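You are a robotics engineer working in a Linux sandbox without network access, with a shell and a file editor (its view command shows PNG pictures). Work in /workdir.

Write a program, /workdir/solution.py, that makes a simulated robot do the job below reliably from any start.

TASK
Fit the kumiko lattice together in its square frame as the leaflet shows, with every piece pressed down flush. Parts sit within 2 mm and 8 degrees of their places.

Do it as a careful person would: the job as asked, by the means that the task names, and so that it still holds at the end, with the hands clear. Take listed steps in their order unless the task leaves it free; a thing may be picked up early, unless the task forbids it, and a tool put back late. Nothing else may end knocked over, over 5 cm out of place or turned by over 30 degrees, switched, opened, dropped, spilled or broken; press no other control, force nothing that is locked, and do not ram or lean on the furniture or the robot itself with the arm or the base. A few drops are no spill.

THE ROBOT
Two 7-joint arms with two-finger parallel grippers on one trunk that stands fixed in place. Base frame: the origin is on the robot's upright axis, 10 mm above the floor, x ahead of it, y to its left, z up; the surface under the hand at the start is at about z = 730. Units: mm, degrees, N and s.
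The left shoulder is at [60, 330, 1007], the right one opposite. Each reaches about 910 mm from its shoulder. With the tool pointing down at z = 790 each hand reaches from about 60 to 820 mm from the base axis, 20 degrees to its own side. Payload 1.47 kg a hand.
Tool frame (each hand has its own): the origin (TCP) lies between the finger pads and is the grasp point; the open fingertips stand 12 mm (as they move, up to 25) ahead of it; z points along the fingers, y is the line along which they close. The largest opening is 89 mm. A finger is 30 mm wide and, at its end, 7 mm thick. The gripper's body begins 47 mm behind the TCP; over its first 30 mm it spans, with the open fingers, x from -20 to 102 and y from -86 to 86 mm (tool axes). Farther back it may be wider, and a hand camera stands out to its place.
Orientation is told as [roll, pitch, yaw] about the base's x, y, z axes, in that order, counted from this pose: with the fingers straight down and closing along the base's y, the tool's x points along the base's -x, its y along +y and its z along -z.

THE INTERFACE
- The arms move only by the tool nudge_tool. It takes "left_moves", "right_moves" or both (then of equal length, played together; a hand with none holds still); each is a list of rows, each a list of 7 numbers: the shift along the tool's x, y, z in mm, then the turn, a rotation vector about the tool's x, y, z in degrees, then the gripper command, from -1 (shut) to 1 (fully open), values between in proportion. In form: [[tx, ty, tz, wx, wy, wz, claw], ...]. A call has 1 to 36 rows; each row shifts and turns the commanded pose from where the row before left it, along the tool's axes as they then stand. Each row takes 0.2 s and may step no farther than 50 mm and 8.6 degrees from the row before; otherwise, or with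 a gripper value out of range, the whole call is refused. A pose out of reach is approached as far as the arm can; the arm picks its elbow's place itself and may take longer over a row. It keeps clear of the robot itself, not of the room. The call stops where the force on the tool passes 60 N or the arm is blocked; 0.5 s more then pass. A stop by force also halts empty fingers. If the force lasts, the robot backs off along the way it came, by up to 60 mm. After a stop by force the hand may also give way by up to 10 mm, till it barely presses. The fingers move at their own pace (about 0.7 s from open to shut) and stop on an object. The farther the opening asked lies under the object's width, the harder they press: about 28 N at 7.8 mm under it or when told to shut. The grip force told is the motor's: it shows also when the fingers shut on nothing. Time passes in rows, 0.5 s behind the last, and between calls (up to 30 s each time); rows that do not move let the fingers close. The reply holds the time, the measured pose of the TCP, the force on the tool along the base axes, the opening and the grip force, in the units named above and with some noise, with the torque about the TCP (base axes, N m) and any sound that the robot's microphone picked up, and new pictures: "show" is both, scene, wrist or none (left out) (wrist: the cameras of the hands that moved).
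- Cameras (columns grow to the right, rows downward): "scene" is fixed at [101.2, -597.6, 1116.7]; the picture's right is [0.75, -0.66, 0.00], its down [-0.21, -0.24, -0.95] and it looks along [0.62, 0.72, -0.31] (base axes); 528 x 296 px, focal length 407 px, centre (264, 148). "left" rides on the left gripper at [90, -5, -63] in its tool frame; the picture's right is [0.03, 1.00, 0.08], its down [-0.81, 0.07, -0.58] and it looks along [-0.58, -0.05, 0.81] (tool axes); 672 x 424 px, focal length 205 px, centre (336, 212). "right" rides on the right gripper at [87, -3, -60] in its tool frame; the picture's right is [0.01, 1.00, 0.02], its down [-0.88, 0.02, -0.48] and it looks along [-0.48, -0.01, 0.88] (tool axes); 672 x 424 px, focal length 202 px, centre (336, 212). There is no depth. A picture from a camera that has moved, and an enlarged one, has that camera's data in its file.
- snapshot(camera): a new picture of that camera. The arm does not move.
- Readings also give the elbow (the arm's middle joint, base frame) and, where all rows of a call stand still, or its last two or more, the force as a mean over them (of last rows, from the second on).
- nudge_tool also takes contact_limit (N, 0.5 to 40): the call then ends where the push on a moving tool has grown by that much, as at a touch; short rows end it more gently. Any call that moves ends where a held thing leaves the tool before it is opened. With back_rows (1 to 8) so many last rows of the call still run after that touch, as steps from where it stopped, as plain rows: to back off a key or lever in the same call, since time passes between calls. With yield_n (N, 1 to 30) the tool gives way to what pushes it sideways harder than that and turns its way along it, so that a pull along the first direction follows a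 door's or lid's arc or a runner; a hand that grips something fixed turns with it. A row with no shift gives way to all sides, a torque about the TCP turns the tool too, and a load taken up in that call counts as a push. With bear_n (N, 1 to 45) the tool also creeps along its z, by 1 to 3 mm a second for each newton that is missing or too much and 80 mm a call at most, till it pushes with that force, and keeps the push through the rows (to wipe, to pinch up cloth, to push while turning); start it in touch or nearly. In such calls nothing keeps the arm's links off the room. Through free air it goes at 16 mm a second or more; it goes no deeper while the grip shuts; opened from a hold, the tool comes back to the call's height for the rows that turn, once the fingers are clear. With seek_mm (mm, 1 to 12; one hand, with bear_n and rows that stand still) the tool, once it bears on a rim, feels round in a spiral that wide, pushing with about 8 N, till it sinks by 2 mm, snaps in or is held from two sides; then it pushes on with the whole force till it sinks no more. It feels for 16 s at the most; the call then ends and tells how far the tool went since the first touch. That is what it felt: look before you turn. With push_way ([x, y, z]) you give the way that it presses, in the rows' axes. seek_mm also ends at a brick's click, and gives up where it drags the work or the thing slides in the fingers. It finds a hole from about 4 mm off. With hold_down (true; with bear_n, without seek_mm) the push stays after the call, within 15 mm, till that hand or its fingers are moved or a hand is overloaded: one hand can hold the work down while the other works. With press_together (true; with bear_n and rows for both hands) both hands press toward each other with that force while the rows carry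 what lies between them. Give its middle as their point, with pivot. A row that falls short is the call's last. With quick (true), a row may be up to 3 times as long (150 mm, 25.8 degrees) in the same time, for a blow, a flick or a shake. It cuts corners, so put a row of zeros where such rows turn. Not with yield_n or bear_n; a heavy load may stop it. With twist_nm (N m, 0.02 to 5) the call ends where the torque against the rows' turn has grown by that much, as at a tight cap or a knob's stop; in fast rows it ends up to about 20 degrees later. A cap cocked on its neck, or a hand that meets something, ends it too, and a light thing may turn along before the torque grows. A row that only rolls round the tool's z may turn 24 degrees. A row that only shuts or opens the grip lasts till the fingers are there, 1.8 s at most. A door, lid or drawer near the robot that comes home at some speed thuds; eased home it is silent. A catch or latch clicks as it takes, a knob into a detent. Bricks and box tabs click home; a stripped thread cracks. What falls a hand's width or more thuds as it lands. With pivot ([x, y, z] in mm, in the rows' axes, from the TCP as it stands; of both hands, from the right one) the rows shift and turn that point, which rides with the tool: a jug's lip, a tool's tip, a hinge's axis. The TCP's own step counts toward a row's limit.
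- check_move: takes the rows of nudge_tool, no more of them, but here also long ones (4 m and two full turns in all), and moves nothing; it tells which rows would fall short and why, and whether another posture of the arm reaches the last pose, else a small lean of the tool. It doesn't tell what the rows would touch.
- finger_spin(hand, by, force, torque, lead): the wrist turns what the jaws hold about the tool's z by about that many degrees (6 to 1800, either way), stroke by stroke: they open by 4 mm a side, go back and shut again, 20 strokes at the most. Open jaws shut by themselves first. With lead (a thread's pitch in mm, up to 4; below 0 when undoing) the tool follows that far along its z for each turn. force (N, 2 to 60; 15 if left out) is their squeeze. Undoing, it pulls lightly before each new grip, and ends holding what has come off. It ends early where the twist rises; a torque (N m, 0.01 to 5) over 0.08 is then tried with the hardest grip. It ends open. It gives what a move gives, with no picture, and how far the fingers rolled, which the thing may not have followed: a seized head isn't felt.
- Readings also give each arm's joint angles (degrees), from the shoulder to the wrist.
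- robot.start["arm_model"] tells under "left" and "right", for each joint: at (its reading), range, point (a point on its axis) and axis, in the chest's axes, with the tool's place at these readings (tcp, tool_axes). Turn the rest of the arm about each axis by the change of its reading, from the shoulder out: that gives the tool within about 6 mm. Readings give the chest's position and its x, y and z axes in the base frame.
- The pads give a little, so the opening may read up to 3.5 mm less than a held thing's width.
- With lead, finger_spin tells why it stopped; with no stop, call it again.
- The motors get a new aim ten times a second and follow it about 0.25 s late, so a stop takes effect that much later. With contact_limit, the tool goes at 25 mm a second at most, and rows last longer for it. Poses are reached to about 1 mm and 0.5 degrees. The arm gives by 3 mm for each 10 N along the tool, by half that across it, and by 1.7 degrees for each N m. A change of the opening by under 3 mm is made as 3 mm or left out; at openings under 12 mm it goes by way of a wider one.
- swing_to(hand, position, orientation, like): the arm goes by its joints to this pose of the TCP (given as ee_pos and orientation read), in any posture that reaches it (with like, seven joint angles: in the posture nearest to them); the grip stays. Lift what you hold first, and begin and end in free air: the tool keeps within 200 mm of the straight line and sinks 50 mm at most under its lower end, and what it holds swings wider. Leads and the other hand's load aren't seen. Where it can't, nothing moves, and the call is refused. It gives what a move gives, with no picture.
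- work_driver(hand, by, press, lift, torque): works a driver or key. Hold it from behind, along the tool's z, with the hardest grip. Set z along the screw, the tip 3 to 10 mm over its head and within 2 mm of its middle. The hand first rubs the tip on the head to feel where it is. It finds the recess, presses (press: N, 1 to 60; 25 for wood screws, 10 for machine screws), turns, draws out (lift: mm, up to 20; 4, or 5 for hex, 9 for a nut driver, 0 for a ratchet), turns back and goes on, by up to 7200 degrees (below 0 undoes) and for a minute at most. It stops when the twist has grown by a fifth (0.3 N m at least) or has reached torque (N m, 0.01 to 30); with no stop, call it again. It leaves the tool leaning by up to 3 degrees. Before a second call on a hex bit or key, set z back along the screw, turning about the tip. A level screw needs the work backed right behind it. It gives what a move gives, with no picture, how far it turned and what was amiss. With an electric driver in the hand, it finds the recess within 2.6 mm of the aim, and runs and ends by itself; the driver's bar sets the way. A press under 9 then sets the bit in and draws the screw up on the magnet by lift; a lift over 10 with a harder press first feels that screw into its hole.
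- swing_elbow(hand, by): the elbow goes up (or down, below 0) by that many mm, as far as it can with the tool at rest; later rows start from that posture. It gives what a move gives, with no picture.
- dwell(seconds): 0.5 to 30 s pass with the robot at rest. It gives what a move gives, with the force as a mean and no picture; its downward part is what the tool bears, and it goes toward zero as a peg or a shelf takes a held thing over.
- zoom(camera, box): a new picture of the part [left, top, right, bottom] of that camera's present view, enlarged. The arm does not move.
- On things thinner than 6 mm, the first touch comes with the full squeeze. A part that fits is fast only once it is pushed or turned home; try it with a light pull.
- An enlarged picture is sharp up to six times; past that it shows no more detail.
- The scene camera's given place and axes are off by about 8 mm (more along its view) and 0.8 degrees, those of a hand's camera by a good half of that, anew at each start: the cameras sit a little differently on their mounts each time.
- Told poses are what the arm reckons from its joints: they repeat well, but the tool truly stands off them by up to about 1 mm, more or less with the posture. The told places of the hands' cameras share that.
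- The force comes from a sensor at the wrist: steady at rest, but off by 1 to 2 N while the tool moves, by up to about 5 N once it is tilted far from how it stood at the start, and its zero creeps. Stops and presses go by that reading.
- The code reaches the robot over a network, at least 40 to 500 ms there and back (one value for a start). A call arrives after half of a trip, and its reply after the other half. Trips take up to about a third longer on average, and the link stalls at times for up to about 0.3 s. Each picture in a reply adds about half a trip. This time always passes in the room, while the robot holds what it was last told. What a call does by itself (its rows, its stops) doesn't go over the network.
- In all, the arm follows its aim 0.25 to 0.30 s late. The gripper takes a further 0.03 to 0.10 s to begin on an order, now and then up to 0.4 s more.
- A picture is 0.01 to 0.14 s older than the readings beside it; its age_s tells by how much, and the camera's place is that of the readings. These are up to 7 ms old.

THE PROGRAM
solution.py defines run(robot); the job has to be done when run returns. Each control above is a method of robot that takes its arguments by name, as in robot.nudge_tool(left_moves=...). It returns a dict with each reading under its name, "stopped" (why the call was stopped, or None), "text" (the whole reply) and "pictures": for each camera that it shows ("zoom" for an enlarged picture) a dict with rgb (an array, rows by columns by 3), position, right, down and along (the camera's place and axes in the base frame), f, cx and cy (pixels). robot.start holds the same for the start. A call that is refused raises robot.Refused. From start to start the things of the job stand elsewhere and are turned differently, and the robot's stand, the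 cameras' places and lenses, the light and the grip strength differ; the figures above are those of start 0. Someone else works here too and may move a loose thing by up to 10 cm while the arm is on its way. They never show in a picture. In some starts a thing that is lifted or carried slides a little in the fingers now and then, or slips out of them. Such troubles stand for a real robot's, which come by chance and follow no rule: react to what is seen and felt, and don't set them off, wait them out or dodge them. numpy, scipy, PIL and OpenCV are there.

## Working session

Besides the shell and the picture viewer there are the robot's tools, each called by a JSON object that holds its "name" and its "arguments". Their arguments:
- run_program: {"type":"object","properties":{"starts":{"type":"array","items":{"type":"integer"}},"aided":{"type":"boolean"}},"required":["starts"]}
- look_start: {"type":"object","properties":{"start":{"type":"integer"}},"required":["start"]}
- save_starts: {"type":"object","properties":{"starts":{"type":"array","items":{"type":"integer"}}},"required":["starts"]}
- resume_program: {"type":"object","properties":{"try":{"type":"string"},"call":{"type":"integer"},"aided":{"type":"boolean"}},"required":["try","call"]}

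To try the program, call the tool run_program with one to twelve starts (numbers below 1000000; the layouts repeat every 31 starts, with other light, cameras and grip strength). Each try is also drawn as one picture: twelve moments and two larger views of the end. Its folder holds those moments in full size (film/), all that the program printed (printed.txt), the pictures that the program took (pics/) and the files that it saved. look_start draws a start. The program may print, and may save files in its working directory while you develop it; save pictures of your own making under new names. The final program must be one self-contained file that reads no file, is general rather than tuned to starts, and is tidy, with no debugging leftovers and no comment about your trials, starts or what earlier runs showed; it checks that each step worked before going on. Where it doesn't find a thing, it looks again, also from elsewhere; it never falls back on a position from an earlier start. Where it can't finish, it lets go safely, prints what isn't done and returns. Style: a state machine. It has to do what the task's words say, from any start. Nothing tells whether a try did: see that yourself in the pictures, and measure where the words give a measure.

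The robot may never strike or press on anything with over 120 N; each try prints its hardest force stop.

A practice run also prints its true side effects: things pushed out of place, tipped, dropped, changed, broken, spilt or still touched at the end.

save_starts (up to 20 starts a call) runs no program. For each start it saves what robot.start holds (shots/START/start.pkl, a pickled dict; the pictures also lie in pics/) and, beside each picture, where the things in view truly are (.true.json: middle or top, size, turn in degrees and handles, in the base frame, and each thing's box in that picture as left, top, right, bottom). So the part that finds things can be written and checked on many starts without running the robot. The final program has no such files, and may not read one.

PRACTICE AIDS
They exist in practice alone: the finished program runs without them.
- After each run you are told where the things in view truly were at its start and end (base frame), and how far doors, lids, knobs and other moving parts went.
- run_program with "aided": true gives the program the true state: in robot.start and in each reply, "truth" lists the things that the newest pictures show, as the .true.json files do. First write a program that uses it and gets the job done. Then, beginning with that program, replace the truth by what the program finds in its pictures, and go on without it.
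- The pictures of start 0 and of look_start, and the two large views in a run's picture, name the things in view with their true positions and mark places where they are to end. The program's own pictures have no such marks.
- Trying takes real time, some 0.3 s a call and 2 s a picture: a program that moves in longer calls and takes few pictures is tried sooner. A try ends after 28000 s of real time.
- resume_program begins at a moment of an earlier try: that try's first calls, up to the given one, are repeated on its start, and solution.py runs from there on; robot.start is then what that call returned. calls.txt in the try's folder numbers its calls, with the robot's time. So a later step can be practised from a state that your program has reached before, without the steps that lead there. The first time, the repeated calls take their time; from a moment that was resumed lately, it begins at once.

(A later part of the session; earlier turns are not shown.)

```bash
cd /workdir; cat src/d_arm.py; cat dev/elb.py
```

```text
# -------------------------------------------------------------------- arms

# Takes a vector from the hand's axes to the tool's.
FLIP = np.array([1.0, -1.0, -1.0])
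# The outermost points of the gripper's body and camera, in the hand's axes.
BULK = np.array([(106, 16, 47), (106, 48, 47), (118, 48, 85), (75, 55, 52), (40, 70, 60), (0, 88, 45), (-40, 70, 60)])
BULK = np.r_[BULK, BULK * (1, -1, 1)]
NO_LOAD = np.zeros((0, 3))
# The least distance, in mm, that the gripper and its load keep from an obstacle.
BERTH = 9.0


class Trouble(Exception):
    """A step did not work out."""


def hand_pose(position, yaw=0.0, lean=0.0):
    """A hand that points down, turned by the yaw and then leaning back from its camera."""
    return shift(*position) @ turn(z=yaw) @ turn(y=-lean)


def release_opening(width):
    """The least opening that surely frees a piece of that width."""
    return max(width + 4.5, 12.5)


class Arm:
    """One arm. A hand's pose is its TCP's, with z up the fingers and x toward the camera."""

    def __init__(self, robot, name):
        self.robot, self.name, self.side = robot, name, 1 if name == "left" else -1
        self.shoulder = np.array([60.0, 330.0 * self.side, 1007.0])
        self.rest = hand_pose((410, 350 * self.side, 1000))
        self.read(robot.start)
        self.asked_opening, self.mount = FULL_OPENING, Pose()
        self.obstacles, self.load, self.load_width = [], NO_LOAD, 0.0
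        self.lens = View(robot.start["pictures"][name], self.mount, None)
        self.bracket = self.pose.inv() @ self.lens.told

    def read(self, reply):
        def value(key):
            return np.array(reply[f"{self.name}_{key}"], float)
        R = Rotation.from_euler("xyz", value("orientation"), degrees=True).as_matrix()
        self.pose = Pose(R, value("ee_pos")) @ turn(z=180)
        self.joints, self.elbow = value("joint angles"), value("elbow")
        self.opening, self.stopped = float(value("opening")), reply["stopped"]

    def wrist(self, pose):
        """Where the wrist stands from the shoulder."""
        return pose.t + 247 * pose.R[:, 2] - self.shoulder

    def slack(self, pose):
        """How many mm of reach are left at the pose."""
        wrist = self.wrist(pose)
        axial = wrist @ pose.R[:, 2]
        return 649 - np.hypot(axial, np.sqrt(wrist @ wrist - axial ** 2) - 76)

    def clearance(self, pose):
        """How much room the gripper and its load have to spare from the obstacles at the pose."""
        points = pose @ np.r_[BULK, self.load]
        return min((body.distance(points).min() for body in self.obstacles), default=np.inf) - BERTH

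    def strain(self, pose):
        """What the pose costs the arm; infinite where the arm can't take it."""
        wrist, slack = self.wrist(pose), self.slack(pose)
        twist = wrap(pose.yaw() - np.degrees(np.arctan2(wrist[1], wrist[0])))
        margin = min(slack, 400 - slack, 3 * (135 - abs(twist)), 2 * self.clearance(pose))
        return 12 / margin if margin > 10 else np.inf

    def drawn_in(self, pose, margin=6.0):
        """The pose, drawn toward the shoulder till it is in reach and clear of the obstacles."""
        for _ in range(60):
            if min(self.slack(pose), self.clearance(pose)) > margin:
                break
            pose = pose.shifted(5 * direction((self.shoulder - pose.t) * (1, 1, 0)))
        return pose

    def follow(self, poses, step=45.0, **options):
        """Go straight from pose to pose; returns why the move was stopped, if it was."""
        if not all(self.slack(pose) > -30 for pose in poses):
            raise Trouble("a pose is out of reach")
        rows, claw = [], 2 * self.asked_opening / FULL_OPENING - 1
        for start, end in zip([self.pose, *poses], poses):
            whole = (start.inv() @ end).six()
            count = int(max(norm(whole[:3]) / step, norm(whole[3:]) / 8)) + 1
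            for k in range(count):
                row = (Pose.of(whole * k / count).inv() @ Pose.of(whole * (k + 1) / count)).six()
                rows.append([*(row * np.tile(FLIP, 2)).tolist(), claw])
        for first in range(0, len(rows), 36):
            self.read(self.robot.nudge_tool(**{f"{self.name}_moves": rows[first:first + 36]}, **options))
            if self.opening < self.load_width - 3:
                self.load, self.load_width = NO_LOAD, 0.0
                raise Trouble("the piece slipped out of the fingers")
            if self.stopped:
                break
        return self.stopped

    def is_at(self, pose):
        miss = (pose.inv() @ self.pose).six()
        return norm(miss[:3]) < 8 and norm(miss[3:]) < 3

    def move(self, *poses, step=45.0):
        """Go through the poses in free air, and make sure of arriving."""
        for way in (poses, poses[-1:]):
            if self.follow([*way, way[-1]], step):
                raise Trouble(self.stopped)
            if self.is_at(way[-1]):
                return
        raise Trouble("the arm fell short of a pose")

    def rise(self, height):
        """Draw the hand straight up. A push has to ease first, and parting from a piece may stop the move."""
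        target = self.pose.shifted(UP * height)
        for _ in range(4):
            self.follow([target], 6.0)
            if self.pose.t[2] > target.t[2] - 3:
                return
        raise Trouble("the hand does not come free")

    def travel(self, target, height=0.0, step=45.0):
        """Rise to the height, cross over with the wrist turning its free way round, and sink."""
        ends = [pose.shifted(UP * max(0, height - pose.t[2])) for pose in (self.pose, target)]
        yaws = [wrap(pose.yaw() + 20 * self.side) - 20 * self.side for pose in ends]
        start, end = (np.r_[(pose @ turn(z=-yaw)).six(), yaw] for pose, yaw in zip(ends, yaws))
        count = int(max(norm((end - start)[:3]) / step, norm((end - start)[3:]) / 7)) + 1
        way = [self.drawn_in(Pose.of(x[:6]) @ turn(z=x[6])) for x in np.linspace(start, end, count + 1)[1:-1]]
        self.move(ends[0], ends[0], *way, ends[1], ends[1], target, step=step)

    def touch(self, target, force=2.5, step=2.0):
        """Go to the target, feeling ahead; returns whether something was met."""
        return bool(self.follow([target], step, contact_limit=force))

    def bear(self, poses, force):
        """Go through the poses while pushing straight down with that force."""
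        self.follow(poses, bear_n=force, push_way=(-UP @ self.pose.R * FLIP).tolist())

    def grip(self, opening):
        self.asked_opening = float(np.clip(opening, 0, FULL_OPENING))
        self.follow([self.pose] * 2)

    def take(self, width, load):
        """Shut the fingers on a piece; `load` is its corners in the hand's axes. Returns whether it is held."""
        opening = self.asked_opening
        self.grip(0)
        if abs(self.opening - width) > 2:
            self.grip(opening)
            return False
        self.load, self.load_width = load, width
        return True

    def let_go(self):
        opening, self.load, self.load_width = release_opening(self.load_width), NO_LOAD, 0.0
        self.grip(opening)

    def pressing_pose(self, point, opening):
        """The most upright pose in reach that puts the fingertips on the point, if any."""
        for lean, twist in itertools.product(range(0, 55, 6), (0, 45, -45, 90, -90)):
            tips = hand_pose(point, self.pose.yaw() + twist, lean)
            hand = tips @ shift(FINGER_WIDTH / 2 if lean else 0, 0, fingertip(opening))
            if self.strain(hand) < np.inf:
                return hand
        return None

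    def press(self, point, opening=0.0, force=10.0):
        """Press on the point with the fingertips; returns how much higher than that they came to rest.

        Shut fingers don't press on what stands far proud, as they would tip it over.
        """
        hand = self.pressing_pose(point, opening)
        if not hand:
            raise Trouble("a piece is out of reach for pressing")
        if self.asked_opening != opening:
            self.grip(opening)
        self.travel(hand.shifted(UP * 20), hand.t[2] + 20)
        self.touch(hand.shifted(-4 * UP), step=2.5)
        if opening or self.pose.t[2] - hand.t[2] < 5:
            self.bear([self.pose] * 6, force)
        proud = self.pose.t[2] - hand.t[2]
        self.rise(15)
        return proud

    def unwind(self):
        """Draw in a hand that stands far out to its side, turning the wrist toward the middle of its range."""
        if abs(self.pose.t[1]) > 350:
            winding = np.sign(self.robot.start["arm_model"][self.name]["axis"][6][2] * self.joints[6])
            self.move(hand_pose((450, 330 * self.side, 1020), self.pose.yaw() - 40 * winding))

    def straighten(self):
        """Swing to the resting pose, into a posture with the elbow up."""
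        self.read(self.robot.swing_to(hand=self.name, position=self.rest.t.tolist(),
                                      orientation=[0, 0, 180], like=[0, -20, 0, 125, 0, 70, 0]))
        if self.stopped:
            raise Trouble(self.stopped)

    def tuck_elbow(self):
        """Raise an elbow that has wandered outward, where it might meet a wall."""
        outward = direction(np.cross(UP, self.wrist(self.pose))) * self.side
        if (self.elbow - self.shoulder) @ outward > 50:
            self.read(self.robot.swing_elbow(hand=self.name, by=200))

    def park(self):
        if norm(self.pose.t - self.rest.t) > 20:
            self.travel(hand_pose((520, 220 * self.side, 980)), min(self.pose.t[2] + 70, 980))
            self.straighten()

    def look(self, at=None, focal=None):
        """Take a picture, enlarged to that focal length round a point if one is given."""
        if at is None:
            picture = self.robot.snapshot(camera=self.name)["pictures"][self.name]
        else:
            self.lens.pose = self.pose @ self.bracket @ self.mount
            half = self.lens.size / 2 * min(1, self.lens.focal / focal)
            middle = self.lens.project(at).clip(half, self.lens.size - half)
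            box = np.r_[middle - half, middle + half].clip(0, np.tile(self.lens.size, 2)).tolist()
            picture = self.robot.zoom(camera=self.name, box=box)["pictures"]["zoom"]
        return View(picture, self.mount, Body("gripper", gripper_shape(self.opening), self.pose))
from lib import *
import re
M=pickle.load(open('/workdir/shots/1/start.pkl','rb'))['arm_model']
def fk(h,q):
    m=M[h];T=Pose();out=[]
    for a,p,ax,x in zip(m['at'],m['point'],m['axis'],q):
        out.append(T@np.array(p)+(0,0,1007));T=T@shift(*p)@turn(*(np.array(ax)*(x-a)))@shift(*-np.array(p))
    return np.array(out)
def rows(d):
    for l in open(d+'/log.txt'):
        m=re.match(r'\[(\d+)\]\s+\. (\w) .* q (\[.*?\])',l)
        if m:
            h='left' if m[2]=='l' else 'right';q=eval(m[3]);P=fk(h,q);s,e,w=P[0],P[3],P[5];ax=direction(w-s);side=direction(np.cross(UP,ax));up=np.cross(ax,side)
            yield int(m[1]),h,q,e,np.degrees(np.arctan2((e-s)@side,(e-s)@up))*(1 if h=='left' else -1),(e-s)@side
if __name__=='__main__':
    D=sorted(sum((glob.glob('/workdir/runs/'+a+'*') for a in sys.argv[1:]),[]));im=np.full((110*((len(D)+1)//2),1240,3),255,np.uint8)
    for i,d in enumerate(D):
        R=list(rows(d));x0,y0=620*(i%2),110*(i//2)+70
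        for k in (0,45): cv2.line(im,(x0,y0-k),(x0+600,y0-k),(200,200,200))
        cv2.putText(im,d[-12:],(x0+480,y0+30),0,.45,(0,0,0))
        for h,c in (('left',(0,0,255)),('right',(255,0,0))):
            cv2.polylines(im,[np.array([(x0+r[0],y0-r[4]) for r in R if r[1]==h],np.int32)],False,c)
        L=[r for r in R if r[1]=='left'];b=max(L,key=lambda r:r[3][1]);print(d[-12:],'ymax',b[0],b[3].round(),round(b[4]),'zmin',round(min(r[3][2] for r in R)))
    cv2.imwrite('/workdir/view/a.png',im)
```

```bash
cd /workdir; cat src/f_job.py
```

```text
# ----------------------------------------------------------------- the job

# About how high the frame's top is, till it has been measured.
USUAL_TOP = 775.0
# Where the left hand looks for the frame, till it sees it.
FIRST_LOOKS = [(580, 80, 1000), (520, -40, 1000), (560, 220, 1000)]
# Hand poses (offset from the frame's top, yaw, lean) from which the left camera is calibrated; the right mirrors them.
CALIBRATION_POSES = [((-75, 0, 55), 0, 25), ((-40, 60, 90), -85, 0), ((-80, 0, 100), 55, 10), ((-60, 20, 100), -25, 45)]
# Rounds of spots that the left camera surveys; the right mirrors them.
# They count from the mat's middle or, till the mat has been found, from the frame's.
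SURVEY_ROUNDS = [[(-90, 110), (90, 110), (90, 320), (-90, 320)],
                 [(0, 50), (0, 220), (180, 310), (0, 430), (-210, 360), (-210, 120)]]
# How far apart, along a strip, two hands hold it.
HAND_SPACING = 48.0
# A piece that is felt to stand less than this many mm proud is flush.
FLUSH = 1.5
SETBACKS_PER_PIECE = 6


class Job:
    """The state machine: each state is a method that returns the next state.

    unfold > calibrate > gauge > survey > choose > ... > review > finish, and from choose, by way of begin:
      approach > grasp > carry > line_up > let_in > release > press > inspect   seats a piece,
      approach > grasp > nudge or relay > set_down                              moves it for a better grasp,
      approach > grasp > hand_over                                              rights a strip that has toppled,
      shove > survey                                                            frees one that is hemmed in.
    Trouble in any state leads to recover; what is held is then set down, and a new survey follows.
    Too much trouble over one piece leads to finish.
    """

    def __init__(self, robot):
        self.robot = robot
        self.arms = [Arm(robot, "left"), Arm(robot, "right")]
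        self.kit, self.frame, self.mat, self.loose = Kit(USUAL_UNIT), None, None, []
        self.sightings, self.home, self.surveyed = [], None, False
        self.todo, self.done = leaflet_places(USUAL_UNIT), []
        # The work in hand: which arm has which piece by which grasp, and the pose that it is to bring it to.
        self.arm, self.piece, self.hold, self.target = self.arms[0], None, None, None
        self.place = self.plan = None
        self.tries, self.failed, self.setbacks, self.reviews = Counter(), [], 0, 0

    def run(self):
        state = self.unfold
        while state:
            try:
                state = state()
            except (Trouble, self.robot.Refused, ValueError, cv2.error) as trouble:
                print(f"Setback in {state.__name__}: {trouble}")
                if state == self.finish:
                    break
                self.setbacks += 1
                state = self.finish if self.setbacks > SETBACKS_PER_PIECE else self.recover
        if self.todo:
            print(f"Not done: {', '.join(place.name for place in self.todo)}.")
        else:
            print("The lattice is complete.")

    # -- helpers

    def count(self, what, limit):
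        """Count a try at something, and give it up after so many."""
        self.tries[what] += 1
        if self.tries[what] > limit:
            raise Trouble(f"{what} did not succeed")

    def other(self, arm):
        return self.arms[1 - self.arms.index(arm)]

    def seated(self, place):
        """The body of a piece that sits in that place."""
        return self.kit.body(place.kind, self.frame.pose @ place.pose, place.stance)

    def rail(self):
        """A point on top of the frame's near rail."""
        return self.frame.pose @ (self.kit.unit * np.array([-(FRAME_IN + FRAME_OUT) / 2, 0, HEIGHT / 2]))

    def lattice(self):
        return [self.frame, *map(self.seated, self.done)]

    def around(self, piece, reach=60.0):
        """The other bodies within that many mm of the piece."""
        return [body for body in self.lattice() + self.loose
                if body is not piece and gap(body.outline(), piece.outline()) < reach]

    def planner(self):
        return Planner(self.arms, self.mat, self.home, self.lattice(), self.loose, self.failed)

    def open_places(self):
        """The places that the leaflet's present step still has to fill."""
        return [place for place in self.todo if place.step == self.todo[0].step]

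    def spare(self, piece):
        """Whether more loose pieces lie as this one does than there are places for."""
        def alike(things):
            return sum((thing.kind, thing.stance) == (piece.kind, piece.stance) for thing in things)
        return alike(self.loose) > alike(self.todo)

    def candidates(self, kind, stance):
        """The loose pieces to deal with next: any that lie on the frame, or else those that can serve as asked."""
        in_the_way = [piece for piece in self.loose if gap(piece.outline(), self.frame.outline()) < -4]
        if in_the_way and self.setbacks < SETBACKS_PER_PIECE / 2:
            return in_the_way
        return [piece for piece in self.loose if piece.kind == kind and (piece.stance == stance or self.spare(piece))]

    def goal(self, place, like):
        """A piece's pose in that place, the way round that is most like the given pose."""
        goals = [self.frame.pose @ place.pose @ turn(z=spin) for spin in SPINS[place.kind]]
        return min(goals, key=lambda goal: abs(wrap(goal.yaw() - like.yaw())))

    def nearly_seated(self, piece, place):
        """Whether the piece only wants pressing to be in that place."""
        return (abs((self.goal(place, piece.pose).inv() @ piece.pose).six()) < (3, 3, 4, 8, 8, 8)).all()

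    def height(self):
        """How far the piece in hand hangs above its target."""
        return (self.target.inv() @ self.arm.pose @ self.hold.hand.inv()).t[2]

    def bring(self, arm, target):
        """Bring a hand and its load to the target, over everything, with the other hand out of the way."""
        self.other(arm).park()
        if not arm.load_width:
            arm.tuck_elbow()
        top = max(body.top() for body in [self.frame, *self.loose]) if self.mat else USUAL_TOP
        hang = max(-(arm.load @ pose.R[2]).min(initial=-29) for pose in (arm.pose, target))
        arm.travel(target, top + hang + 16, 30.0 if arm.load_width else 45.0)

    def look_at(self, piece):
        view = self.arm.look(piece.pose.t, 320 if piece.shape.high[0] < 60 else 205)
        return self.mat.balance(view, [self.frame])

    def adopt_calibration(self, top=None):
        """Take the kit's size, the frame's pose and the cameras' seats from the sightings; returns their misses."""
        unit, pose, (self.arms[0].mount, self.arms[1].mount), misses = solve_calibration(self.sightings, top)
        self.kit, self.todo = Kit(unit), leaflet_places(unit)
        self.frame, self.home = self.kit.body("frame", pose), pose.t
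        for hand, view, _ in self.sightings:
            view.pose = view.told @ self.arms[hand].mount
        return misses

    def fit_lattice(self, views, others, pose, spread=1.5, slop=0.15):
        """Fit the frame and the seated pieces, starting from that pose; returns whether they were seen."""
        before, level = self.frame.pose, self.mat.level + (FRAME_HEIGHT - HEIGHT / 2) * self.kit.unit
        self.frame.pose = shift(*pose.t[:2], level) @ turn(z=before.yaw() + wrap(pose.yaw() - before.yaw(), 90))
        seen = fit(views, self.lattice(), others, (spread, spread, 1.5, 0.2, 0.2, spread / 2), slop=slop) > 0.42
        if not seen:
            self.frame.pose = before
        return seen

    def take(self, arm, piece, hold):
        """Shut the arm's fingers on the piece; returns whether it is now the piece in hand."""
        taken = arm.take(hold.width, hold.hand.inv() @ piece.shape.vertices)
        if taken:
            self.arm, self.piece, self.hold = arm, piece, hold
        return taken

    def let_go(self):
        """Leave the piece in hand at its target, and draw the fingers off it."""
        self.arm.let_go()
        self.piece.pose = self.target @ turn(z=-self.plan.pick.spin)
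        self.arm.rise(self.hold.depth + 4)

    # -- states: getting to know the scene

    def unfold(self):
        """Bring both arms into their usual posture."""
        for arm in self.arms:
            arm.unwind()
            arm.straighten()
        return self.calibrate

    def calibrate(self):
        """Measure the empty frame from many sides, and with it how the cameras sit on the hands."""
        self.sightings = []

        def sight(arm, pose):
            self.bring(arm, arm.drawn_in(pose.shifted(UP * 6 * self.setbacks), 20))
            view = arm.look()
            frame = self.kit.body("frame", spot_frame(view, self.kit.unit, USUAL_TOP + np.arange(-40, 41, 10)))
            fit([view], [frame], [], (4, 4, 6, 0.7, 0.7, 2))
            if fit([view], [frame], [], (3, 3, 4, 0.7, 0.7, 1.5)) < 0.42:
                return None
            seen = view.pose.inv() @ frame.pose
            self.sightings.append((self.arms.index(arm), view, Pose(seen.R, seen.t / self.kit.unit)))
            return frame.pose

        rough = next(filter(None, (sight(self.arms[0], hand_pose(spot, 0, 25)) for spot in FIRST_LOOKS)), None)
        if not rough:
            raise Trouble("the frame is not to be seen")
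        for arm, (offset, yaw, lean) in itertools.product(self.arms, CALIBRATION_POSES):
            position = np.r_[rough.t[:2], USUAL_TOP] + np.multiply(offset, (1, arm.side, 1))
            sight(arm, hand_pose(position, yaw * arm.side, lean))
        while min(sum(sighting[0] == hand for sighting in self.sightings) for hand in (0, 1)) >= 3:
            misses = self.adopt_calibration()
            if misses.max() < 1.8:
                return self.gauge
            del self.sightings[misses.argmax()]
        raise Trouble("the pictures of the frame disagree")

    def gauge(self):
        """Feel how high the frame's top is, which the pictures tell least well."""
        self.arm = max(self.arms, key=lambda arm: arm.slack(shift(*self.rail())))
        self.bring(self.arm, hand_pose(self.rail() + UP * 60))
        proud = self.arm.press(self.rail(), force=5.0)
        if abs(proud) > 6:
            raise Trouble("the frame is not felt where it was seen")
        self.adopt_calibration(self.rail()[2] + proud)
        return self.survey

    def survey(self):
        """Find the mat, the frame and the loose pieces; look from more sides if any are missing."""
        views, centre = [], self.frame.pose.t
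        self.arm.park()
        for spots in SURVEY_ROUNDS:
            middle = np.r_[(self.mat or self.frame).pose.t[:2], centre[2]]
            for arm, (x, y) in itertools.product(reversed(self.arms), spots):
                spot = middle + (x - 8 * self.setbacks, y * arm.side, 0)
                arm.asked_opening = FULL_OPENING
                self.bring(arm, arm.drawn_in(hand_pose(spot + (-60, 0, 220), 0, 20), 20))
                views.append(arm.look(spot - UP * 10, 340))
            if not self.mat:
                self.mat = find_mat(views, self.frame, centre[2] - (FRAME_HEIGHT - HEIGHT / 2) * self.kit.unit)
                self.mat.leaflet = find_leaflet(views + [view for _, view, _ in self.sightings], self.mat)
                for arm in self.arms:
                    arm.obstacles = [self.mat.leaflet]
            near = sorted(views, key=lambda view: norm(view.pose.t - centre))[:4]
            guesses = itertools.chain([self.frame.pose], (spot_frame(view, self.kit.unit, centre[2:]) for view in near))
            if not any(self.fit_lattice(near, [], guess, 3.0, 0.8) for guess in guesses):
                raise Trouble("the frame is not to be seen")
            known = self.lattice()
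            for view in views:
                self.mat.balance(view, known)
            rated = find_pieces(views, self.kit, self.mat, known, map(self.seated, self.open_places()))
            self.loose = best_pieces(rated, known, SURE)
            if not missing(known + self.loose):
                break
        rated += find_strays(views, self.kit, self.mat, known + self.loose)
        self.loose, self.surveyed = best_pieces(rated, known, SEEN), True
        return self.choose

    def choose(self):
        """Decide what to do next: empty the hand, look round, press a piece home, fetch one, or first right it."""
        if not self.todo:
            return self.review
        self.count("getting hold of a piece", 10)
        planner, places = self.planner(), self.open_places()
        if self.arm.load_width:
            self.target = planner.resting_place(self.arm, self.piece, self.hold)
            return self.relay
        if not self.surveyed:
            return self.survey
        kind, stance = places[0].kind, places[0].stance
        pieces = self.candidates(kind, stance)
        if not pieces:
            raise Trouble(f"no piece for the {places[0].name} is to be seen")
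        ready = [piece for piece in pieces if (piece.kind, piece.stance) == (kind, stance)]
        for place, piece in itertools.product(places, ready):
            if self.nearly_seated(piece, place):
                self.loose.remove(piece)
                self.place, self.arm = place, max(self.arms, key=lambda arm: arm.slack(piece.pose))
                return self.press
        for place in places if ready else []:
            self.place, self.plan = place, planner.next_move(ready, self.frame.pose @ place.pose)
            if self.plan:
                return self.begin
        awkward = [piece for piece in pieces if piece not in ready]
        for piece in sorted(awkward, key=lambda piece: piece.stance != ON_SIDE):
            self.plan = (piece.kind == kind and planner.turning(piece, stance)) or planner.clearing(piece)
            if self.plan:
                return self.begin
        raise Trouble(f"there is no way to take a piece for the {places[0].name}")

    def begin(self):
        """Start on the plan that was chosen."""
        return self.shove if isinstance(self.plan, Shove) else self.approach

    # -- states: getting hold of a piece

    def shove(self):
        """Slide a strip or the frame along with the shut fingertips."""
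        _, body, self.arm, hand, way = self.plan
        self.failed.append(hand)
        self.arm.asked_opening = 0.0
        self.bring(self.arm, hand.shifted(UP * 40))
        if not self.arm.touch(hand.shifted(UP * 30), step=4.0):
            self.arm.touch(hand, 3.0)
        if self.arm.pose.t[2] > hand.t[2] + 3:
            raise Trouble("the fingers landed on something")
        self.arm.touch(hand.shifted(way), 20.0 if body is self.frame else 6.0, 3.0)
        body.pose = body.pose.shifted(direction(way) * ((self.arm.pose.t - hand.t) @ direction(way) - SHOVE_RUN_UP))
        self.arm.move(self.arm.pose.shifted(-2 * direction(way)))
        self.arm.rise(30)
        return self.survey

    def approach(self):
        """Hover over the piece and see exactly how it and its neighbours lie."""
        self.count("grasping", 8)
        _, piece, self.arm, grasp, planned, self.target, _ = self.plan
        self.arm.asked_opening = planned.opening
        self.bring(self.arm, planned.hand.shifted(piece.pose.R[:, 2] * (grasp.depth + 18)))
        view = self.look_at(piece)
        for neighbour in self.around(piece, 22):
            if neighbour in self.loose:
                refit([view], neighbour, self.around(neighbour))
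        rating = refit([view], piece, self.around(piece))
        if rating < SEEN:
            raise Trouble("the piece is not where it was")
        pick = self.planner().pick(self.arm, piece, grasp, planned.spin, least_room=1.5)
        if not pick or pick.cost > planned.cost + 2.5 or norm((planned.hand.inv() @ pick.hand).six()) > 20:
            return self.choose
        self.plan = self.plan._replace(pick=pick)
        return self.grasp

    def grasp(self):
        """Feel down beside the piece and shut the fingers on it."""
        _, piece, arm, grasp, pick, _, then = self.plan
        arm.asked_opening = pick.opening
        up = piece.pose.R[:, 2]
        arm.move(pick.hand.shifted(up * (grasp.depth + 14)))
        if not arm.touch(pick.hand.shifted(up * (grasp.depth + 3)), 3.0, 4.0):
            arm.touch(pick.hand, 3.0)
        short = grasp.hand.inv() @ grasp.middle - arm.pose.inv() @ piece.pose @ turn(z=pick.spin) @ grasp.middle
        hold = grasp._replace(hand=grasp.hand @ shift(short[0], 0, short[2]))
        blocked = arm.pose.t[2] - pick.hand.t[2] > max(2, grasp.depth / 4)
        if blocked or not self.take(arm, piece, hold):
            self.failed.append(pick.hand)
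            arm.rise(grasp.depth + 4)
            return self.choose
        self.loose.remove(piece)
        arm.move(arm.pose.shifted(UP * 8), step=4.0)
        askew = then == "carry" and piece.kind in STRIPS and arm.opening > grasp.width + 0.9
        return self.choose if askew and self.tries["grasping"] < 3 else getattr(self, then)

    def nudge(self):
        """Draw the piece in hand a little aside, just over the mat."""
        self.arm.move((self.target @ self.hold.hand).shifted(UP * 8), step=4.0)
        return self.set_down

    def relay(self):
        """Carry the piece in hand to a free spot."""
        hand = self.target @ self.hold.hand
        self.bring(self.arm, hand.shifted(UP * 26))
        self.arm.touch(hand.shifted(UP * 12), step=4.0)
        return self.set_down

    def set_down(self):
        """Lower the piece in hand till it rests, and let go."""
        if not self.arm.touch((self.target @ self.hold.hand).shifted(-UP * 12)) or self.height() > 11:
            raise Trouble("the piece did not come to rest")
        self.let_go()
        self.loose.append(self.piece)
        return self.choose

    def hand_over(self):
        """Roll a strip by a quarter turn, by passing it between hands that stand at right angles."""
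        giver, taker = self.arm, self.other(self.arm)
        meeting = shift(HANDY[0] - self.hold.middle[0], 0, self.frame.top() + 55)
        self.bring(giver, meeting @ turn(x=-45 * giver.side) @ self.hold.hand)
        stance = handed_stance(self.piece.stance, giver, self.plan.pick.spin)
        strip = self.kit.body(self.piece.kind, giver.pose @ self.hold.hand.inv() @ turn(x=90 * giver.side), stance)
        _, width, height = 2 * strip.shape.high
        middle = np.array([self.hold.middle[0] + HAND_SPACING, 0, 0])
        hold = Grasp(0, shift(middle[0], 0, 2 - height / 2 + fingertip(width)), middle, width, height - 2)
        taker.asked_opening = width + 16
        taker.travel(strip.pose @ hold.hand @ shift(z=90))
        taker.move(strip.pose @ hold.hand @ shift(z=30))
        if taker.touch(strip.pose @ hold.hand, 4.0, 3.0) or not self.take(taker, strip, hold):
            taker.move(taker.pose @ shift(z=90))
            raise Trouble("the other hand missed the strip")
        giver.let_go()
        giver.move(giver.pose @ shift(z=20), giver.pose @ shift(z=90), step=20.0)
        self.surveyed = False
        return self.choose

    # -- states: seating a piece

    def carry(self):
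        """Bring the piece in hand to just over its place."""
        hand, rim = self.target @ self.hold.hand, HEIGHT * self.kit.unit
        self.bring(self.arm, hand.shifted(UP * (rim + 16)))
        self.arm.touch(hand.shifted(UP * (rim + 5)), step=4.0)
        return self.line_up

    def line_up(self):
        """See the lattice, and how the piece sits in the hand, in the same pictures."""
        self.count("letting the piece in", 3)
        arm, piece = self.arm, self.piece
        piece.pose = arm.pose @ self.hold.hand.inv()
        views = [arm.look(), arm.look(piece.pose.t + arm.pose.R[:, 0] * (45 if piece.kind == "bar" else 8), 420)]
        if not self.fit_lattice(views, [piece], self.frame.pose):
            raise Trouble("the frame is not where it was")
        slid, pads = self.kit.body(piece.kind, piece.pose.shifted(-3 * UP), piece.stance), arm.pose @ shift(z=-18)
        firm = fit(views, [piece], self.lattice(), (1.5, 0.5, 1, 0.5, 0.8, 0.4), axes=pads)
        if fit(views, [slid], self.lattice(), (5, 0.5, 4.5, 0.5, 3, 0.4), axes=pads) > firm + 0.05:
            piece.pose = slid.pose
        self.hold, self.target = self.hold._replace(hand=piece.pose.inv() @ arm.pose), self.goal(self.place, piece.pose)
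        return self.let_in

    def let_in(self):
        """Lower the piece by touch; where it lands on an edge, feel round for the way in."""
        arm, rim = self.arm, HEIGHT * self.kit.unit

        def hand(height, offset=Pose()):
            return self.target @ shift(z=height) @ offset @ self.hold.hand

        low = self.planner().release_height(self.piece, hand(0), self.hold.width)
        low = min(self.hold.depth, rim if low is None else low)
        enough = min(low + 3, rim - 3.2)
        if self.height() > rim + 3:
            arm.move(hand(rim + 2), step=1.5)
        arm.touch(hand(low), step=1.5)
        for radius in (1.6, 2.0, 2.5):
            if self.height() > enough:
                arm.bear([hand(self.height(), offset) for offset in feeling_round(self.piece.shape, radius)], 2.5)
        return self.line_up if self.height() > enough else self.release

    def release(self):
        """Let go. A lower bar is first centred in its slots, since its notches guide the upper ones."""
        if (self.piece.kind, self.piece.stance) == ("bar", NOTCH_UP):
            for _ in range(2):
                self.arm.bear([self.target @ shift(z=self.height()) @ self.hold.hand] * 3, 3.0)
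        self.let_go()
        return self.press

    def press(self):
        """Press the piece down and feel that it is flush; in doubt, compare it with the frame's rail."""
        piece = self.seated(self.place)
        opening = 0.0 if piece.kind in STRIPS else 2 * (RING_IN - 1.5) * self.kit.unit
        at_both_ends = piece.kind == "bar" or (piece.kind, piece.stance) == ("cross", NOTCH_UP)
        for share in (-0.55, 0.55) if at_both_ends else (0,):
            point = piece.pose @ (piece.shape.high * (share, 0, 1))
            arm = self.arm = self.arm if self.arm.pressing_pose(point, opening) else self.other(self.arm)
            self.other(arm).park()
            proud = arm.press(point, opening)
            if FLUSH < proud < 5:
                proud = arm.press(point, opening, 20.0) - arm.press(self.rail())
            if proud > FLUSH:
                piece.pose = piece.pose.shifted(UP * max(proud, 5))
                self.loose.append(piece)
                return self.choose
        return self.inspect

    def inspect(self):
        """See that the piece sits in its place."""
        arm, piece = self.arm, self.seated(self.place)
        arm.asked_opening = FULL_OPENING
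        arm.travel(arm.drawn_in(hand_pose(piece.pose.t + UP * 60, arm.pose.yaw(), 15) @ shift(-35)), arm.pose.t[2])
        view = self.look_at(piece)
        self.fit_lattice([view], [piece], self.frame.pose)
        piece, swing = self.seated(self.place), np.degrees(1.5 / piece.shape.high[0])
        rating = fit_piece([view], piece, self.lattice(), (0.5, 0.5, 2, 1, swing, swing / 2), 0.15)
        if rating < SEEN or norm(piece.pose.t - self.seated(self.place).pose.t) > 4:
            raise Trouble(f"the {self.place.name} is not in its place")
        self.todo.remove(self.place)
        self.done.append(self.place)
        self.tries, self.failed, self.setbacks = Counter(), [], 0
        return self.choose

    # -- states: setbacks and the end

    def recover(self):
        """Draw the hands out of the work and bring the arms back into their usual posture."""
        self.tries, self.surveyed = Counter(), False
        self.failed.append(self.arm.pose)
        for arm in (self.arm, self.other(self.arm)):
            if arm.pose.t[2] < USUAL_TOP + 150 and arm.touch(arm.pose.shifted(UP * 30), 8.0, 3.0) and arm.load_width:
                arm.let_go()
            with contextlib.suppress(Trouble):
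                arm.park()
            arm.straighten()
        return self.choose if self.mat else self.calibrate

    def review(self):
        """See that every piece is still in its place."""
        self.reviews += 1
        self.bring(self.arm, self.arm.drawn_in(hand_pose(self.frame.pose.t + (-60, 0, 150), 0, 20), 20))
        view = self.look_at(self.frame)
        self.fit_lattice([view], [], self.frame.pose)
        shares = [colour_share([view], piece, [self.frame]) for piece in map(self.seated, self.done)]
        self.todo = [place for place, share in zip(self.done, shares) if share < 0.25]
        self.todo.sort(key=lambda place: place.step)
        self.done = [place for place in self.done if place not in self.todo]
        return self.survey if self.todo and self.reviews < 3 else self.finish

    def finish(self):
        """Lay down anything that is still held, and take the hands away."""
        for arm in (self.arm, self.other(self.arm)):
            if arm.load_width:
                arm.touch(arm.pose.shifted(UP * (self.mat.level - arm.pose.t[2])), step=4.0)
                arm.let_go()
                arm.rise(20)
            arm.park()


def run(robot):
    Job(robot).run()
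```

```bash
cd /workdir; cat src/e_plan.py
```

```text
# ---------------------------------------------------------------- planning

# Where a piece belongs; `pose` is in the frame's axes.
Place = namedtuple("Place", "step name kind stance pose")
# A way to hold a piece; `hand` is in the piece's axes, and `middle` is where the pads bear on it.
Grasp = namedtuple("Grasp", "cost hand middle width depth")
# A grasp on a piece where it lies; `hand` is in the base's axes.
Pick = namedtuple("Pick", "cost hand opening spin")
# A piece is taken and brought to `target`; `then` names the state of the job that follows the grasp.
Plan = namedtuple("Plan", "cost piece arm grasp pick target then")
# The shut fingers come down at `hand` and slide the piece along by moving `way`.
Shove = namedtuple("Shove", "cost piece arm hand way")

# Where, on the table, both arms reach with ease.
HANDY = np.array([540.0, 0.0])
SHOVE_RUN_UP = 5.0
# A cross piece has pointed ends and topples easily.
SHOVE_COSTS = {"frame": 4.0, "bar": 3.0, "cross": 14.0}
# How far the frame may be slid from where it stood at first.
FRAME_LEEWAY = 30.0
# The hand's leans in a grasp, and the twist at which it takes a cross piece from end to end.
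LEANS, BY_THE_TIPS = (0, 8, 15, 22, 29, 36, 43, 50, 57, -10), 90
# The twists at which the fingers can close on a piece, each with the wall that they pinch, or 0 if they span the whole.
GRASP_LINES = {"bar": [(0, 0)], "cross": [(0, 0), (BY_THE_TIPS, 0)],
               "diamond": [(45, 0), (0, 0), (45, -1), (45, 1)], "ring": [(0, 0), (0, -1), (0, 1)]}
# How wide the fingers stand, in kit units, when they pinch a hoop's wall.
WALLS = {"diamond": 4.4, "ring": 7.4}
SPINS = {"bar": (0, 180), "cross": (0, 180), "diamond": range(0, 360, 90), "ring": range(0, 360, 15)}


def leaflet_places(unit):
    """Every piece's place, in the leaflet's order."""
    cell = PITCH * unit
    corners = [("far left", 1, 1), ("far right", 1, -1), ("near left", -1, 1), ("near right", -1, -1)]
    sides = [("far", 1, 0), ("near", -1, 0), ("left", 0, 1), ("right", 0, -1)]
    places = [Place(2, f"{name} long bar", "bar", NOTCH_UP, shift(x * cell / 2) @ turn(z=90))
              for name, x, _ in sides[:2]]
    places += [Place(3, f"{name} long bar", "bar", NOTCH_DOWN, shift(y=y * cell / 2)) for name, _, y in sides[2:]]
    for step, layer, stance, angle in ((4, "lower", NOTCH_UP, 45), (5, "upper", NOTCH_DOWN, -45)):
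        places += [Place(step, f"{name} {layer} cross piece", "cross", stance,
                         shift(x * cell, y * cell) @ turn(z=angle * x * y)) for name, x, y in corners]
    places += [Place(6, f"{name} diamond", "diamond", 0, shift(x * cell, y * cell)) for name, x, y in sides]
    return places + [Place(7, "ring", "ring", 0, Pose())]


def finger_points(opening):
    """Points on the outsides of the two fingers, in the hand's axes."""
    profile = (0, 0), (7.3, 0), (14, 12), (14, 24), (25, 42)
    points = [(x, y, z) for x in np.linspace(-15.3, 15.3, 7) for y, z in profile]
    points += [(x, y, z) for x in (-15.3, 15.3) for z in range(6, 37, 6) for y in (0, 7.3, 14) if z > 10 or y < 10]
    points = np.array(points) + (0, opening / 2, -fingertip(opening))
    return np.array([points, points * (1, -1, 1)])


@functools.cache
def grasps(kind, shape):
    """Ways to hold a piece from above, the firmest, deepest and most upright first."""
    length, _, top = shape.high
    flat = top < 7
    offsets = [0, 5, 10, 15, -8] + ([-11, -15] if flat else [])
    if kind in STRIPS:
        offsets += [side * share * length for side in (-1, 1) for share in (0.45, 0.6, 0.72, 0.85, 1.0)]
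    depths = (2 * top - 1.2, 2 * top - 2.2, 2 * top + 3) if flat else (5.5, 9, 2 * top - 5.5, 2 * top - 2.5)
    pad, found = np.array([(x, 0, z) for x in range(-14, 15, 2) for z in np.arange(0.5, 22)]), []
    for (twist, wall), lean, offset, depth in itertools.product(GRASP_LINES[kind], LEANS, offsets, depths):
        span = np.ptp((turn(z=-twist) @ shape.vertices)[:, 1])
        width = WALLS[kind] * 2 * top / HEIGHT if wall else span
        height = top - depth + FINGER_WIDTH / 2 * abs(np.sin(np.radians(lean)))
        tips = turn(z=twist) @ shift(offset, wall * (span - width) / 2, height) @ turn(y=-lean)
        inset, risk = (4.0, 3.0) if twist == BY_THE_TIPS else (0.3, 1.5 * abs(wall))
        outward = np.array([0, wall or 1, 0])
        patch = (tips @ pad)[shape.contains(tips @ (pad + outward * (width / 2 - inset)))]
        if len(patch) >= (11 if flat else 20) and not shape.contains(tips @ (pad - outward * (width / 2 + 0.5))).any():
            middle, reserve = patch.mean(0), (patch[:, 2] < top - min(9.5, top)).sum()
            risk += 60 / len(patch) + 25 / (reserve + 5) + (2 * top - depth - 2.5) / 5
            risk += abs(lean) / 40 + norm(middle[:2]) / length
            found.append(Grasp(risk, tips @ shift(z=fingertip(width)), middle, width, depth))
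    return sorted(found, key=lambda grasp: grasp.cost)


def feeling_round(shape, radius):
    """Offsets that rub a piece round in a widening spiral, turning and rocking it a little."""
    share = np.linspace(0, 1, 35)
    reach, angle = radius * np.interp(share, (0, 0.1, 0.85, 1), (0, 0.6, 1, 0)), 2 * np.pi * 4 * share
    swings = np.degrees(0.6 * reach / max(shape.high[0], 45))
    return [shift(r * np.cos(a), r * np.sin(a)) @ turn(0, swing * np.sin(0.4 * a), swing * np.sin(0.65 * a))
            for r, a, swing in zip(reach, angle, swings)]


def handed_stance(stance, giver, spin):
    """The stance of a strip once it has been passed from one hand to the other."""
    return int(abs(wrap(stance + giver.side * (90 if spin else -90))))


def cheapest(options):
    """The cheapest of the options that exist, if any."""
    return min(filter(None, options), key=lambda option: option.cost, default=None)


class Planner:
    """Finds the safest way to get a piece to its place. A cost is a rough measure of risk."""

    def __init__(self, arms, mat, home, lattice, loose, failed):
        self.arms, self.mat, self.home, self.failed = arms, mat, home, failed
        self.lattice, self.loose, self.bodies = lattice, loose, lattice + loose

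    def strain(self, arm, hand):
        """The cost of a hand pose; it is higher at spots where a hand has failed before."""
        by_the_frame = norm((hand.t - self.lattice[0].pose.t)[:2]) < 280
        if (hand @ BULK)[:, 2].min() < self.mat.level + (40 if by_the_frame else 27):
            return np.inf
        return arm.strain(hand) + 2 * sum(norm((pose.t - hand.t)[:2]) < 10 for pose in self.failed)

    def grounds(self, hand, opening):
        """Whether a finger would touch the mat or the table."""
        return self.mat.height_of(hand @ finger_points(opening)).min() < 0.5

    def room(self, hand, opening, piece):
        """Each finger's clearance from everything but the piece. Height over a thing counts fourfold."""
        points = (hand @ finger_points(opening)).reshape(-1, 3)
        room = np.full(len(points), 20.0)
        for body in [*self.bodies, self.mat.leaflet]:
            if body is not piece and norm((body.pose.t - hand.t)[:2]) < norm(body.shape.high) + 45 + opening / 2:
                room = np.minimum(room, np.maximum(body.distance(points), 4 * (points[:, 2] - body.top())))
        return room.reshape(2, -1).min(1)

    def pick(self, arm, piece, grasp, spin, least_room=2.0):
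        """How the arm can best take the grasp on the piece that way round, if it can.

        For reach or room the hand may roll a little, as a strip rocks square between the pads.
        """
        best, rocks = None, piece.kind in STRIPS and grasp.width < 2 * piece.shape.high[2]
        for roll in (0, 10, -10, 18, -18, 26, -26) if rocks else (0,):
            hand = piece.pose @ turn(z=spin) @ shift(*grasp.middle) @ turn(x=roll) @ shift(*-grasp.middle) @ grasp.hand
            if arm.slack(hand) < -150 or best and best.cost < abs(roll) / 6 + 1:
                break
            strain, width = self.strain(arm, hand), grasp.width + grasp.depth * abs(np.sin(np.radians(roll)))
            if strain == np.inf or self.grounds(hand, width + 2):
                continue
            room = self.room(hand, width, piece)
            margins = np.minimum(room / 2, 4.5)
            if room.min() > least_room and margins.sum() > max(3.5, 12 - width):
                centred = hand @ shift(y=(margins[0] - margins[1]) / 2)
                opening = min(width + margins.sum(), FULL_OPENING)
                best = cheapest([best, Pick(strain + abs(roll) / 6 + 8 / room.min(), centred, opening, spin)])
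        return best

    def best_pick(self, arm, piece, grasp):
        return cheapest(self.pick(arm, piece, grasp, spin) for spin in SPINS[piece.kind])

    def release_height(self, piece, hand, width):
        """How far above that pose the hand must stop for its fingers to open; None if the piece would not be in."""
        for height in np.linspace(0, max(0, 2 * piece.shape.high[2] - 5.3), 5):
            if self.room(hand.shifted(UP * (height + 0.4)), release_opening(width), piece).min() > 1.5:
                return height
        return None

    def put(self, arm, piece, grasp, goal):
        """The cost of the best way round to put the piece at the goal, and that pose of it."""
        options = [(self.strain(arm, goal @ turn(z=spin) @ grasp.hand), spin) for spin in SPINS[piece.kind]]
        for strain, spin in sorted(options)[:2]:
            target = goal @ turn(z=spin)
            height = self.release_height(piece, target @ grasp.hand, grasp.width) if strain < np.inf else None
            if height is not None:
                return strain + height / (4 if piece.kind == "bar" else 12), target
        return np.inf, None

    def direct(self, pieces, goal, limit=np.inf):
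        """The best plan that takes one of these like pieces to the goal in one grasp, if any."""
        best = None
        for grasp, arm in itertools.product(grasps(pieces[0].kind, pieces[0].shape), self.arms):
            if grasp.cost + 0.5 > limit:
                break
            strain, target = self.put(arm, pieces[0], grasp, goal)
            for piece in pieces:
                pick = grasp.cost + strain + 0.4 < limit and self.best_pick(arm, piece, grasp)
                if pick and grasp.cost + strain + pick.cost < limit:
                    limit = grasp.cost + strain + pick.cost
                    best = Plan(limit, piece, arm, grasp, pick, target, "carry")
        return best

    def free_spots(self, piece):
        """Copies of the piece at level, uncluttered places; first those on the mat and handy to both arms."""
        half, spots = self.mat.half, []
        outlines = [body.outline() for body in self.bodies if body is not piece]
        for x, y, yaw in itertools.product(np.arange(-half[0] - 70, 60, 25), range(-300, 301, 30), (90, 0)):
            ground = -MAT_THICKNESS if x < -half[0] else 0
            pose = self.mat.pose @ shift(x, y, ground + piece.shape.high[2]) @ turn(z=yaw)
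            spots.append(Body(piece.kind, piece.shape, pose, piece.stance))
        spots.sort(key=lambda spot: norm(spot.pose.t[:2] - HANDY) + 100 * (self.mat.beyond(spot.pose.t) > 0))
        for spot in spots:
            beyond = self.mat.beyond(spot.pose @ spot.shape.vertices)
            level = beyond.min() > 18 or beyond.max() < -18
            untried = all(norm((pose.t - spot.pose.t)[:2]) > 60 for pose in self.failed)
            if level and untried and all(gap(spot.outline(), outline) > 30 for outline in outlines):
                if spot.stance != ON_SIDE or self.turning(spot, NOTCH_UP) and self.turning(spot, NOTCH_DOWN):
                    yield spot

    def relay(self, pieces, goal, limit=np.inf):
        """A plan that sets one of the pieces down where it can be taken afresh for the goal."""
        for spot in itertools.islice(self.free_spots(pieces[0]), 0, 30, 10):
            second = self.direct([spot], goal)
            first = second and self.direct(pieces, spot.pose, limit - second.cost)
            if first:
                return first._replace(cost=first.cost + second.cost, then="relay")
        return None

    def resting_place(self, arm, piece, grasp):
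        """A free pose at which the arm can set down the piece that it holds."""
        for spot in self.free_spots(piece):
            cost, target = self.put(arm, piece, grasp, spot.pose)
            if cost < 1:
                return target
        raise Trouble("there is no room to set a piece down")

    def clearing(self, piece):
        """A move that gets the piece to a free and handy spot, or nearer to that."""
        best = cheapest(self.direct([piece], spot.pose) for spot in itertools.islice(self.free_spots(piece), 0, 30, 10))
        return best._replace(then="relay") if best else self.freeing(piece)

    def turning(self, strip, stance):
        """A plan that takes the strip by one end, so that handing it over rolls it toward that stance."""
        options = []
        for grasp, arm, spin in itertools.product(grasps(strip.kind, strip.shape), self.arms, SPINS[strip.kind]):
            nearer = abs(handed_stance(strip.stance, arm, spin) - stance) < abs(strip.stance - stance)
            by_its_end = -60 < grasp.middle[0] < -20 and grasp.hand.tilt() < 1
            pick = nearer and by_its_end and self.pick(arm, strip, grasp, spin)
            if pick:
                options.append(Plan(grasp.cost + pick.cost, strip, arm, grasp, pick, None, "hand_over"))
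        return cheapest(options)

    def taking(self, piece, limit, care=1.0):
        """The best plan, under the limit, just to take the piece. `care` is how much a firm grasp matters."""
        best = None
        for grasp, arm in itertools.product(grasps(piece.kind, piece.shape), self.arms):
            pick = care * grasp.cost + 0.5 < limit and self.best_pick(arm, piece, grasp)
            if pick and care * grasp.cost + pick.cost < limit:
                limit = care * grasp.cost + pick.cost
                best = Plan(limit, piece, arm, grasp, pick, None, None)
        return best

    def taking_after(self, body, way, piece, limit):
        """The like, once the body has slid that way; None if it has no room for that."""
        group = self.lattice if body.kind == "frame" else [body]
        homes, outline = [member.pose for member in group], body.outline()
        swept = cv2.convexHull(np.r_[outline, outline + way[:2]].astype(np.float32))[:, 0]
        beyond = self.mat.beyond(body.pose @ body.shape.vertices + way)
        level = beyond.mean() < -12 if self.mat.beyond(body.pose.t) < 0 else beyond.min() > 3
        others = [other.outline() for other in self.bodies if other not in group]
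        if not level or any(gap(swept, other) < min(4, gap(outline, other) - 1) for other in others):
            return None
        if body.kind == "frame" and norm(body.pose.t + way - self.home) > FRAME_LEEWAY:
            return None
        for member in group:
            member.pose = member.pose.shifted(way)
        plan = self.taking(piece, limit)
        for member, home in zip(group, homes):
            member.pose = home
        return plan

    def shove(self, body, lane, distance):
        """The best way to slide the body that far along the x of `lane`: a strip by its end, the frame from inside."""
        best, (length, _, top), way = None, body.shape.high, lane.R[:, 0] * (distance + SHOVE_RUN_UP)
        face = length * FRAME_IN / FRAME_OUT if body.kind == "frame" else -length
        for twist, skew, lean in itertools.product((0, 90, 180, 270), (0, 6, -6), (0, 10, 20, 35)):
            attitude = turn(z=twist + skew) @ turn(y=-lean)
            points = (attitude @ finger_points(0)).reshape(-1, 3)
            z = 3 - top - points[:, 2].min()
            front = points[points[:, 2] + z < top + 2, 0].max()
            edge = points[(points[:, 2] + z < top - 3) & (points[:, 0] > front - 12), 1]
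            overhangs = attitude.R[0, 2] > 0.4
            if overhangs or not len(edge):
                continue
            for cover, side, arm in itertools.product((7, 5, 3), (-1, 1), self.arms):
                hand = lane @ shift(face - SHOVE_RUN_UP - front, side * (cover - (side * edge).max()), z) @ attitude
                cost = self.strain(arm, hand) + self.strain(arm, hand.shifted(way))
                cost += (lean + abs(skew)) / 30 + (7 - cover) / 5
                if cost < (best.cost if best else np.inf) and not self.grounds(hand, 0):
                    room = min(self.room(hand.shifted(way * share), 0, body).min() for share in np.linspace(0, 1, 4))
                    best = cheapest([best, room > 1.8 and Shove(cost + 3 / room, body, arm, hand, way)])
        return best and best._replace(cost=best.cost + SHOVE_COSTS[body.kind])

    def nudge(self, pinch, way):
        """The plan that moves a strip a little that way, for which a slight hold will do."""
        target = (pinch.piece.pose @ turn(z=pinch.pick.spin)).shifted(way)
        hand = target @ pinch.grasp.hand
        cost = 1 + pinch.cost / 2 + self.strain(pinch.arm, hand)
        if cost < np.inf and self.release_height(pinch.piece, hand, pinch.grasp.width) == 0:
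            return pinch._replace(cost=cost, target=target, then="nudge")
        return None

    def freeing(self, piece):
        """The best small move, of the piece or of what is beside it, after which the piece is easier to take."""
        now = self.taking(piece, 7.0)
        options, limit = [], now.cost - 2 if now else 5.0
        for body in [self.lattice[0], *self.loose] if limit > 2 else []:
            if body.kind not in SHOVE_COSTS or body.pose.tilt() > 4 or gap(body.outline(), piece.outline()) > 20:
                continue
            pinch = body.kind in STRIPS and self.taking(body, 16.0, care=0.6)
            for spin, distance in itertools.product((0, 90, 180, 270), (14, 22, 35, 50, 70, 90)):
                lane = shift(*body.pose.t) @ turn(z=body.pose.yaw() + spin)
                after = self.taking_after(body, lane.R[:, 0] * distance, piece, limit)
                if after:
                    move = cheapest([(body.kind == "frame" or spin in (0, 180)) and self.shove(body, lane, distance),
                                     pinch and distance <= 50 and self.nudge(pinch, lane.R[:, 0] * distance)])
                    options.append(move and move._replace(cost=move.cost + after.cost + distance / 100))
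        return cheapest(options)

    def next_move(self, pieces, goal):
        """The safest Plan or Shove toward getting one of these like pieces to the goal, if any."""
        best = self.direct(pieces, goal)
        if not best or best.cost > 4:
            best = cheapest([best, self.relay(pieces, goal, best.cost if best else np.inf)])
        if not best or best.cost > 5.5:
            best = cheapest([best, *(self.freeing(piece) for piece in pieces)])
        return best
```

```bash
cd /workdir/dev; python3 elb.py 037 036 035 022; cat ../runs/037_start319/printed.txt | tail -20; ls ../runs/037_start319
```

```text
/022_start12 ymax 48 [ 238.  343. 1245.] 8 zmin 1053
/022_start13 ymax 539 [ 234.  342. 1248.] 8 zmin 1048
/022_start14 ymax 1 [ -11.  333. 1296.] 2 zmin 1046
/022_start15 ymax 463 [ 333.  380. 1115.] 16 zmin 1067
/022_start16 ymax 429 [ 267.  337. 1221.] 0 zmin 1072
/022_start17 ymax 414 [ 288.  346. 1198.] 0 zmin 1078
/035_start29 ymax 48 [ 223.  363. 1254.] 5 zmin 1032
/036_start52 ymax 218 [ 303.  393. 1167.] 33 zmin 1023
/036_start59 ymax 491 [ 273.  376. 1210.] 5 zmin 1037
037_start310 ymax 50 [ 223.  365. 1254.] 5 zmin 1017
037_start311 ymax 459 [ 322.  374. 1142.] 10 zmin 1081
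037_start312 ymax 479 [ 339.  344. 1109.] 10 zmin 1079
037_start313 ymax 487 [ 335.  395. 1100.] 13 zmin 1055
037_start314 ymax 448 [ 322.  365. 1143.] 14 zmin 1075
037_start315 ymax 476 [ 286.  390. 1192.] 13 zmin 1062
037_start316 ymax 392 [ 254.  355. 1231.] -1 zmin 1078
037_start317 ymax 454 [ 272.  380. 1209.] 2 zmin 1037
037_start318 ymax 461 [ 329.  426. 1092.] 40 zmin 1060
037_start319 ymax 482 [ 215.  487. 1207.] 39 zmin 1049
037_start320 ymax 447 [ 315.  343. 1160.] 0 zmin 1037
037_start321 ymax 404 [ 257.  415. 1213.] 17 zmin 1022
Setback in approach: stopped in row 12 (left hand): the arm was blocked (forearm on something outside); the commanded pose is now the measured one
The lattice is complete.
calls.txt
film
film.png
fits.pkl
log.txt
pics
printed.txt
solution.py
views.pkl
```

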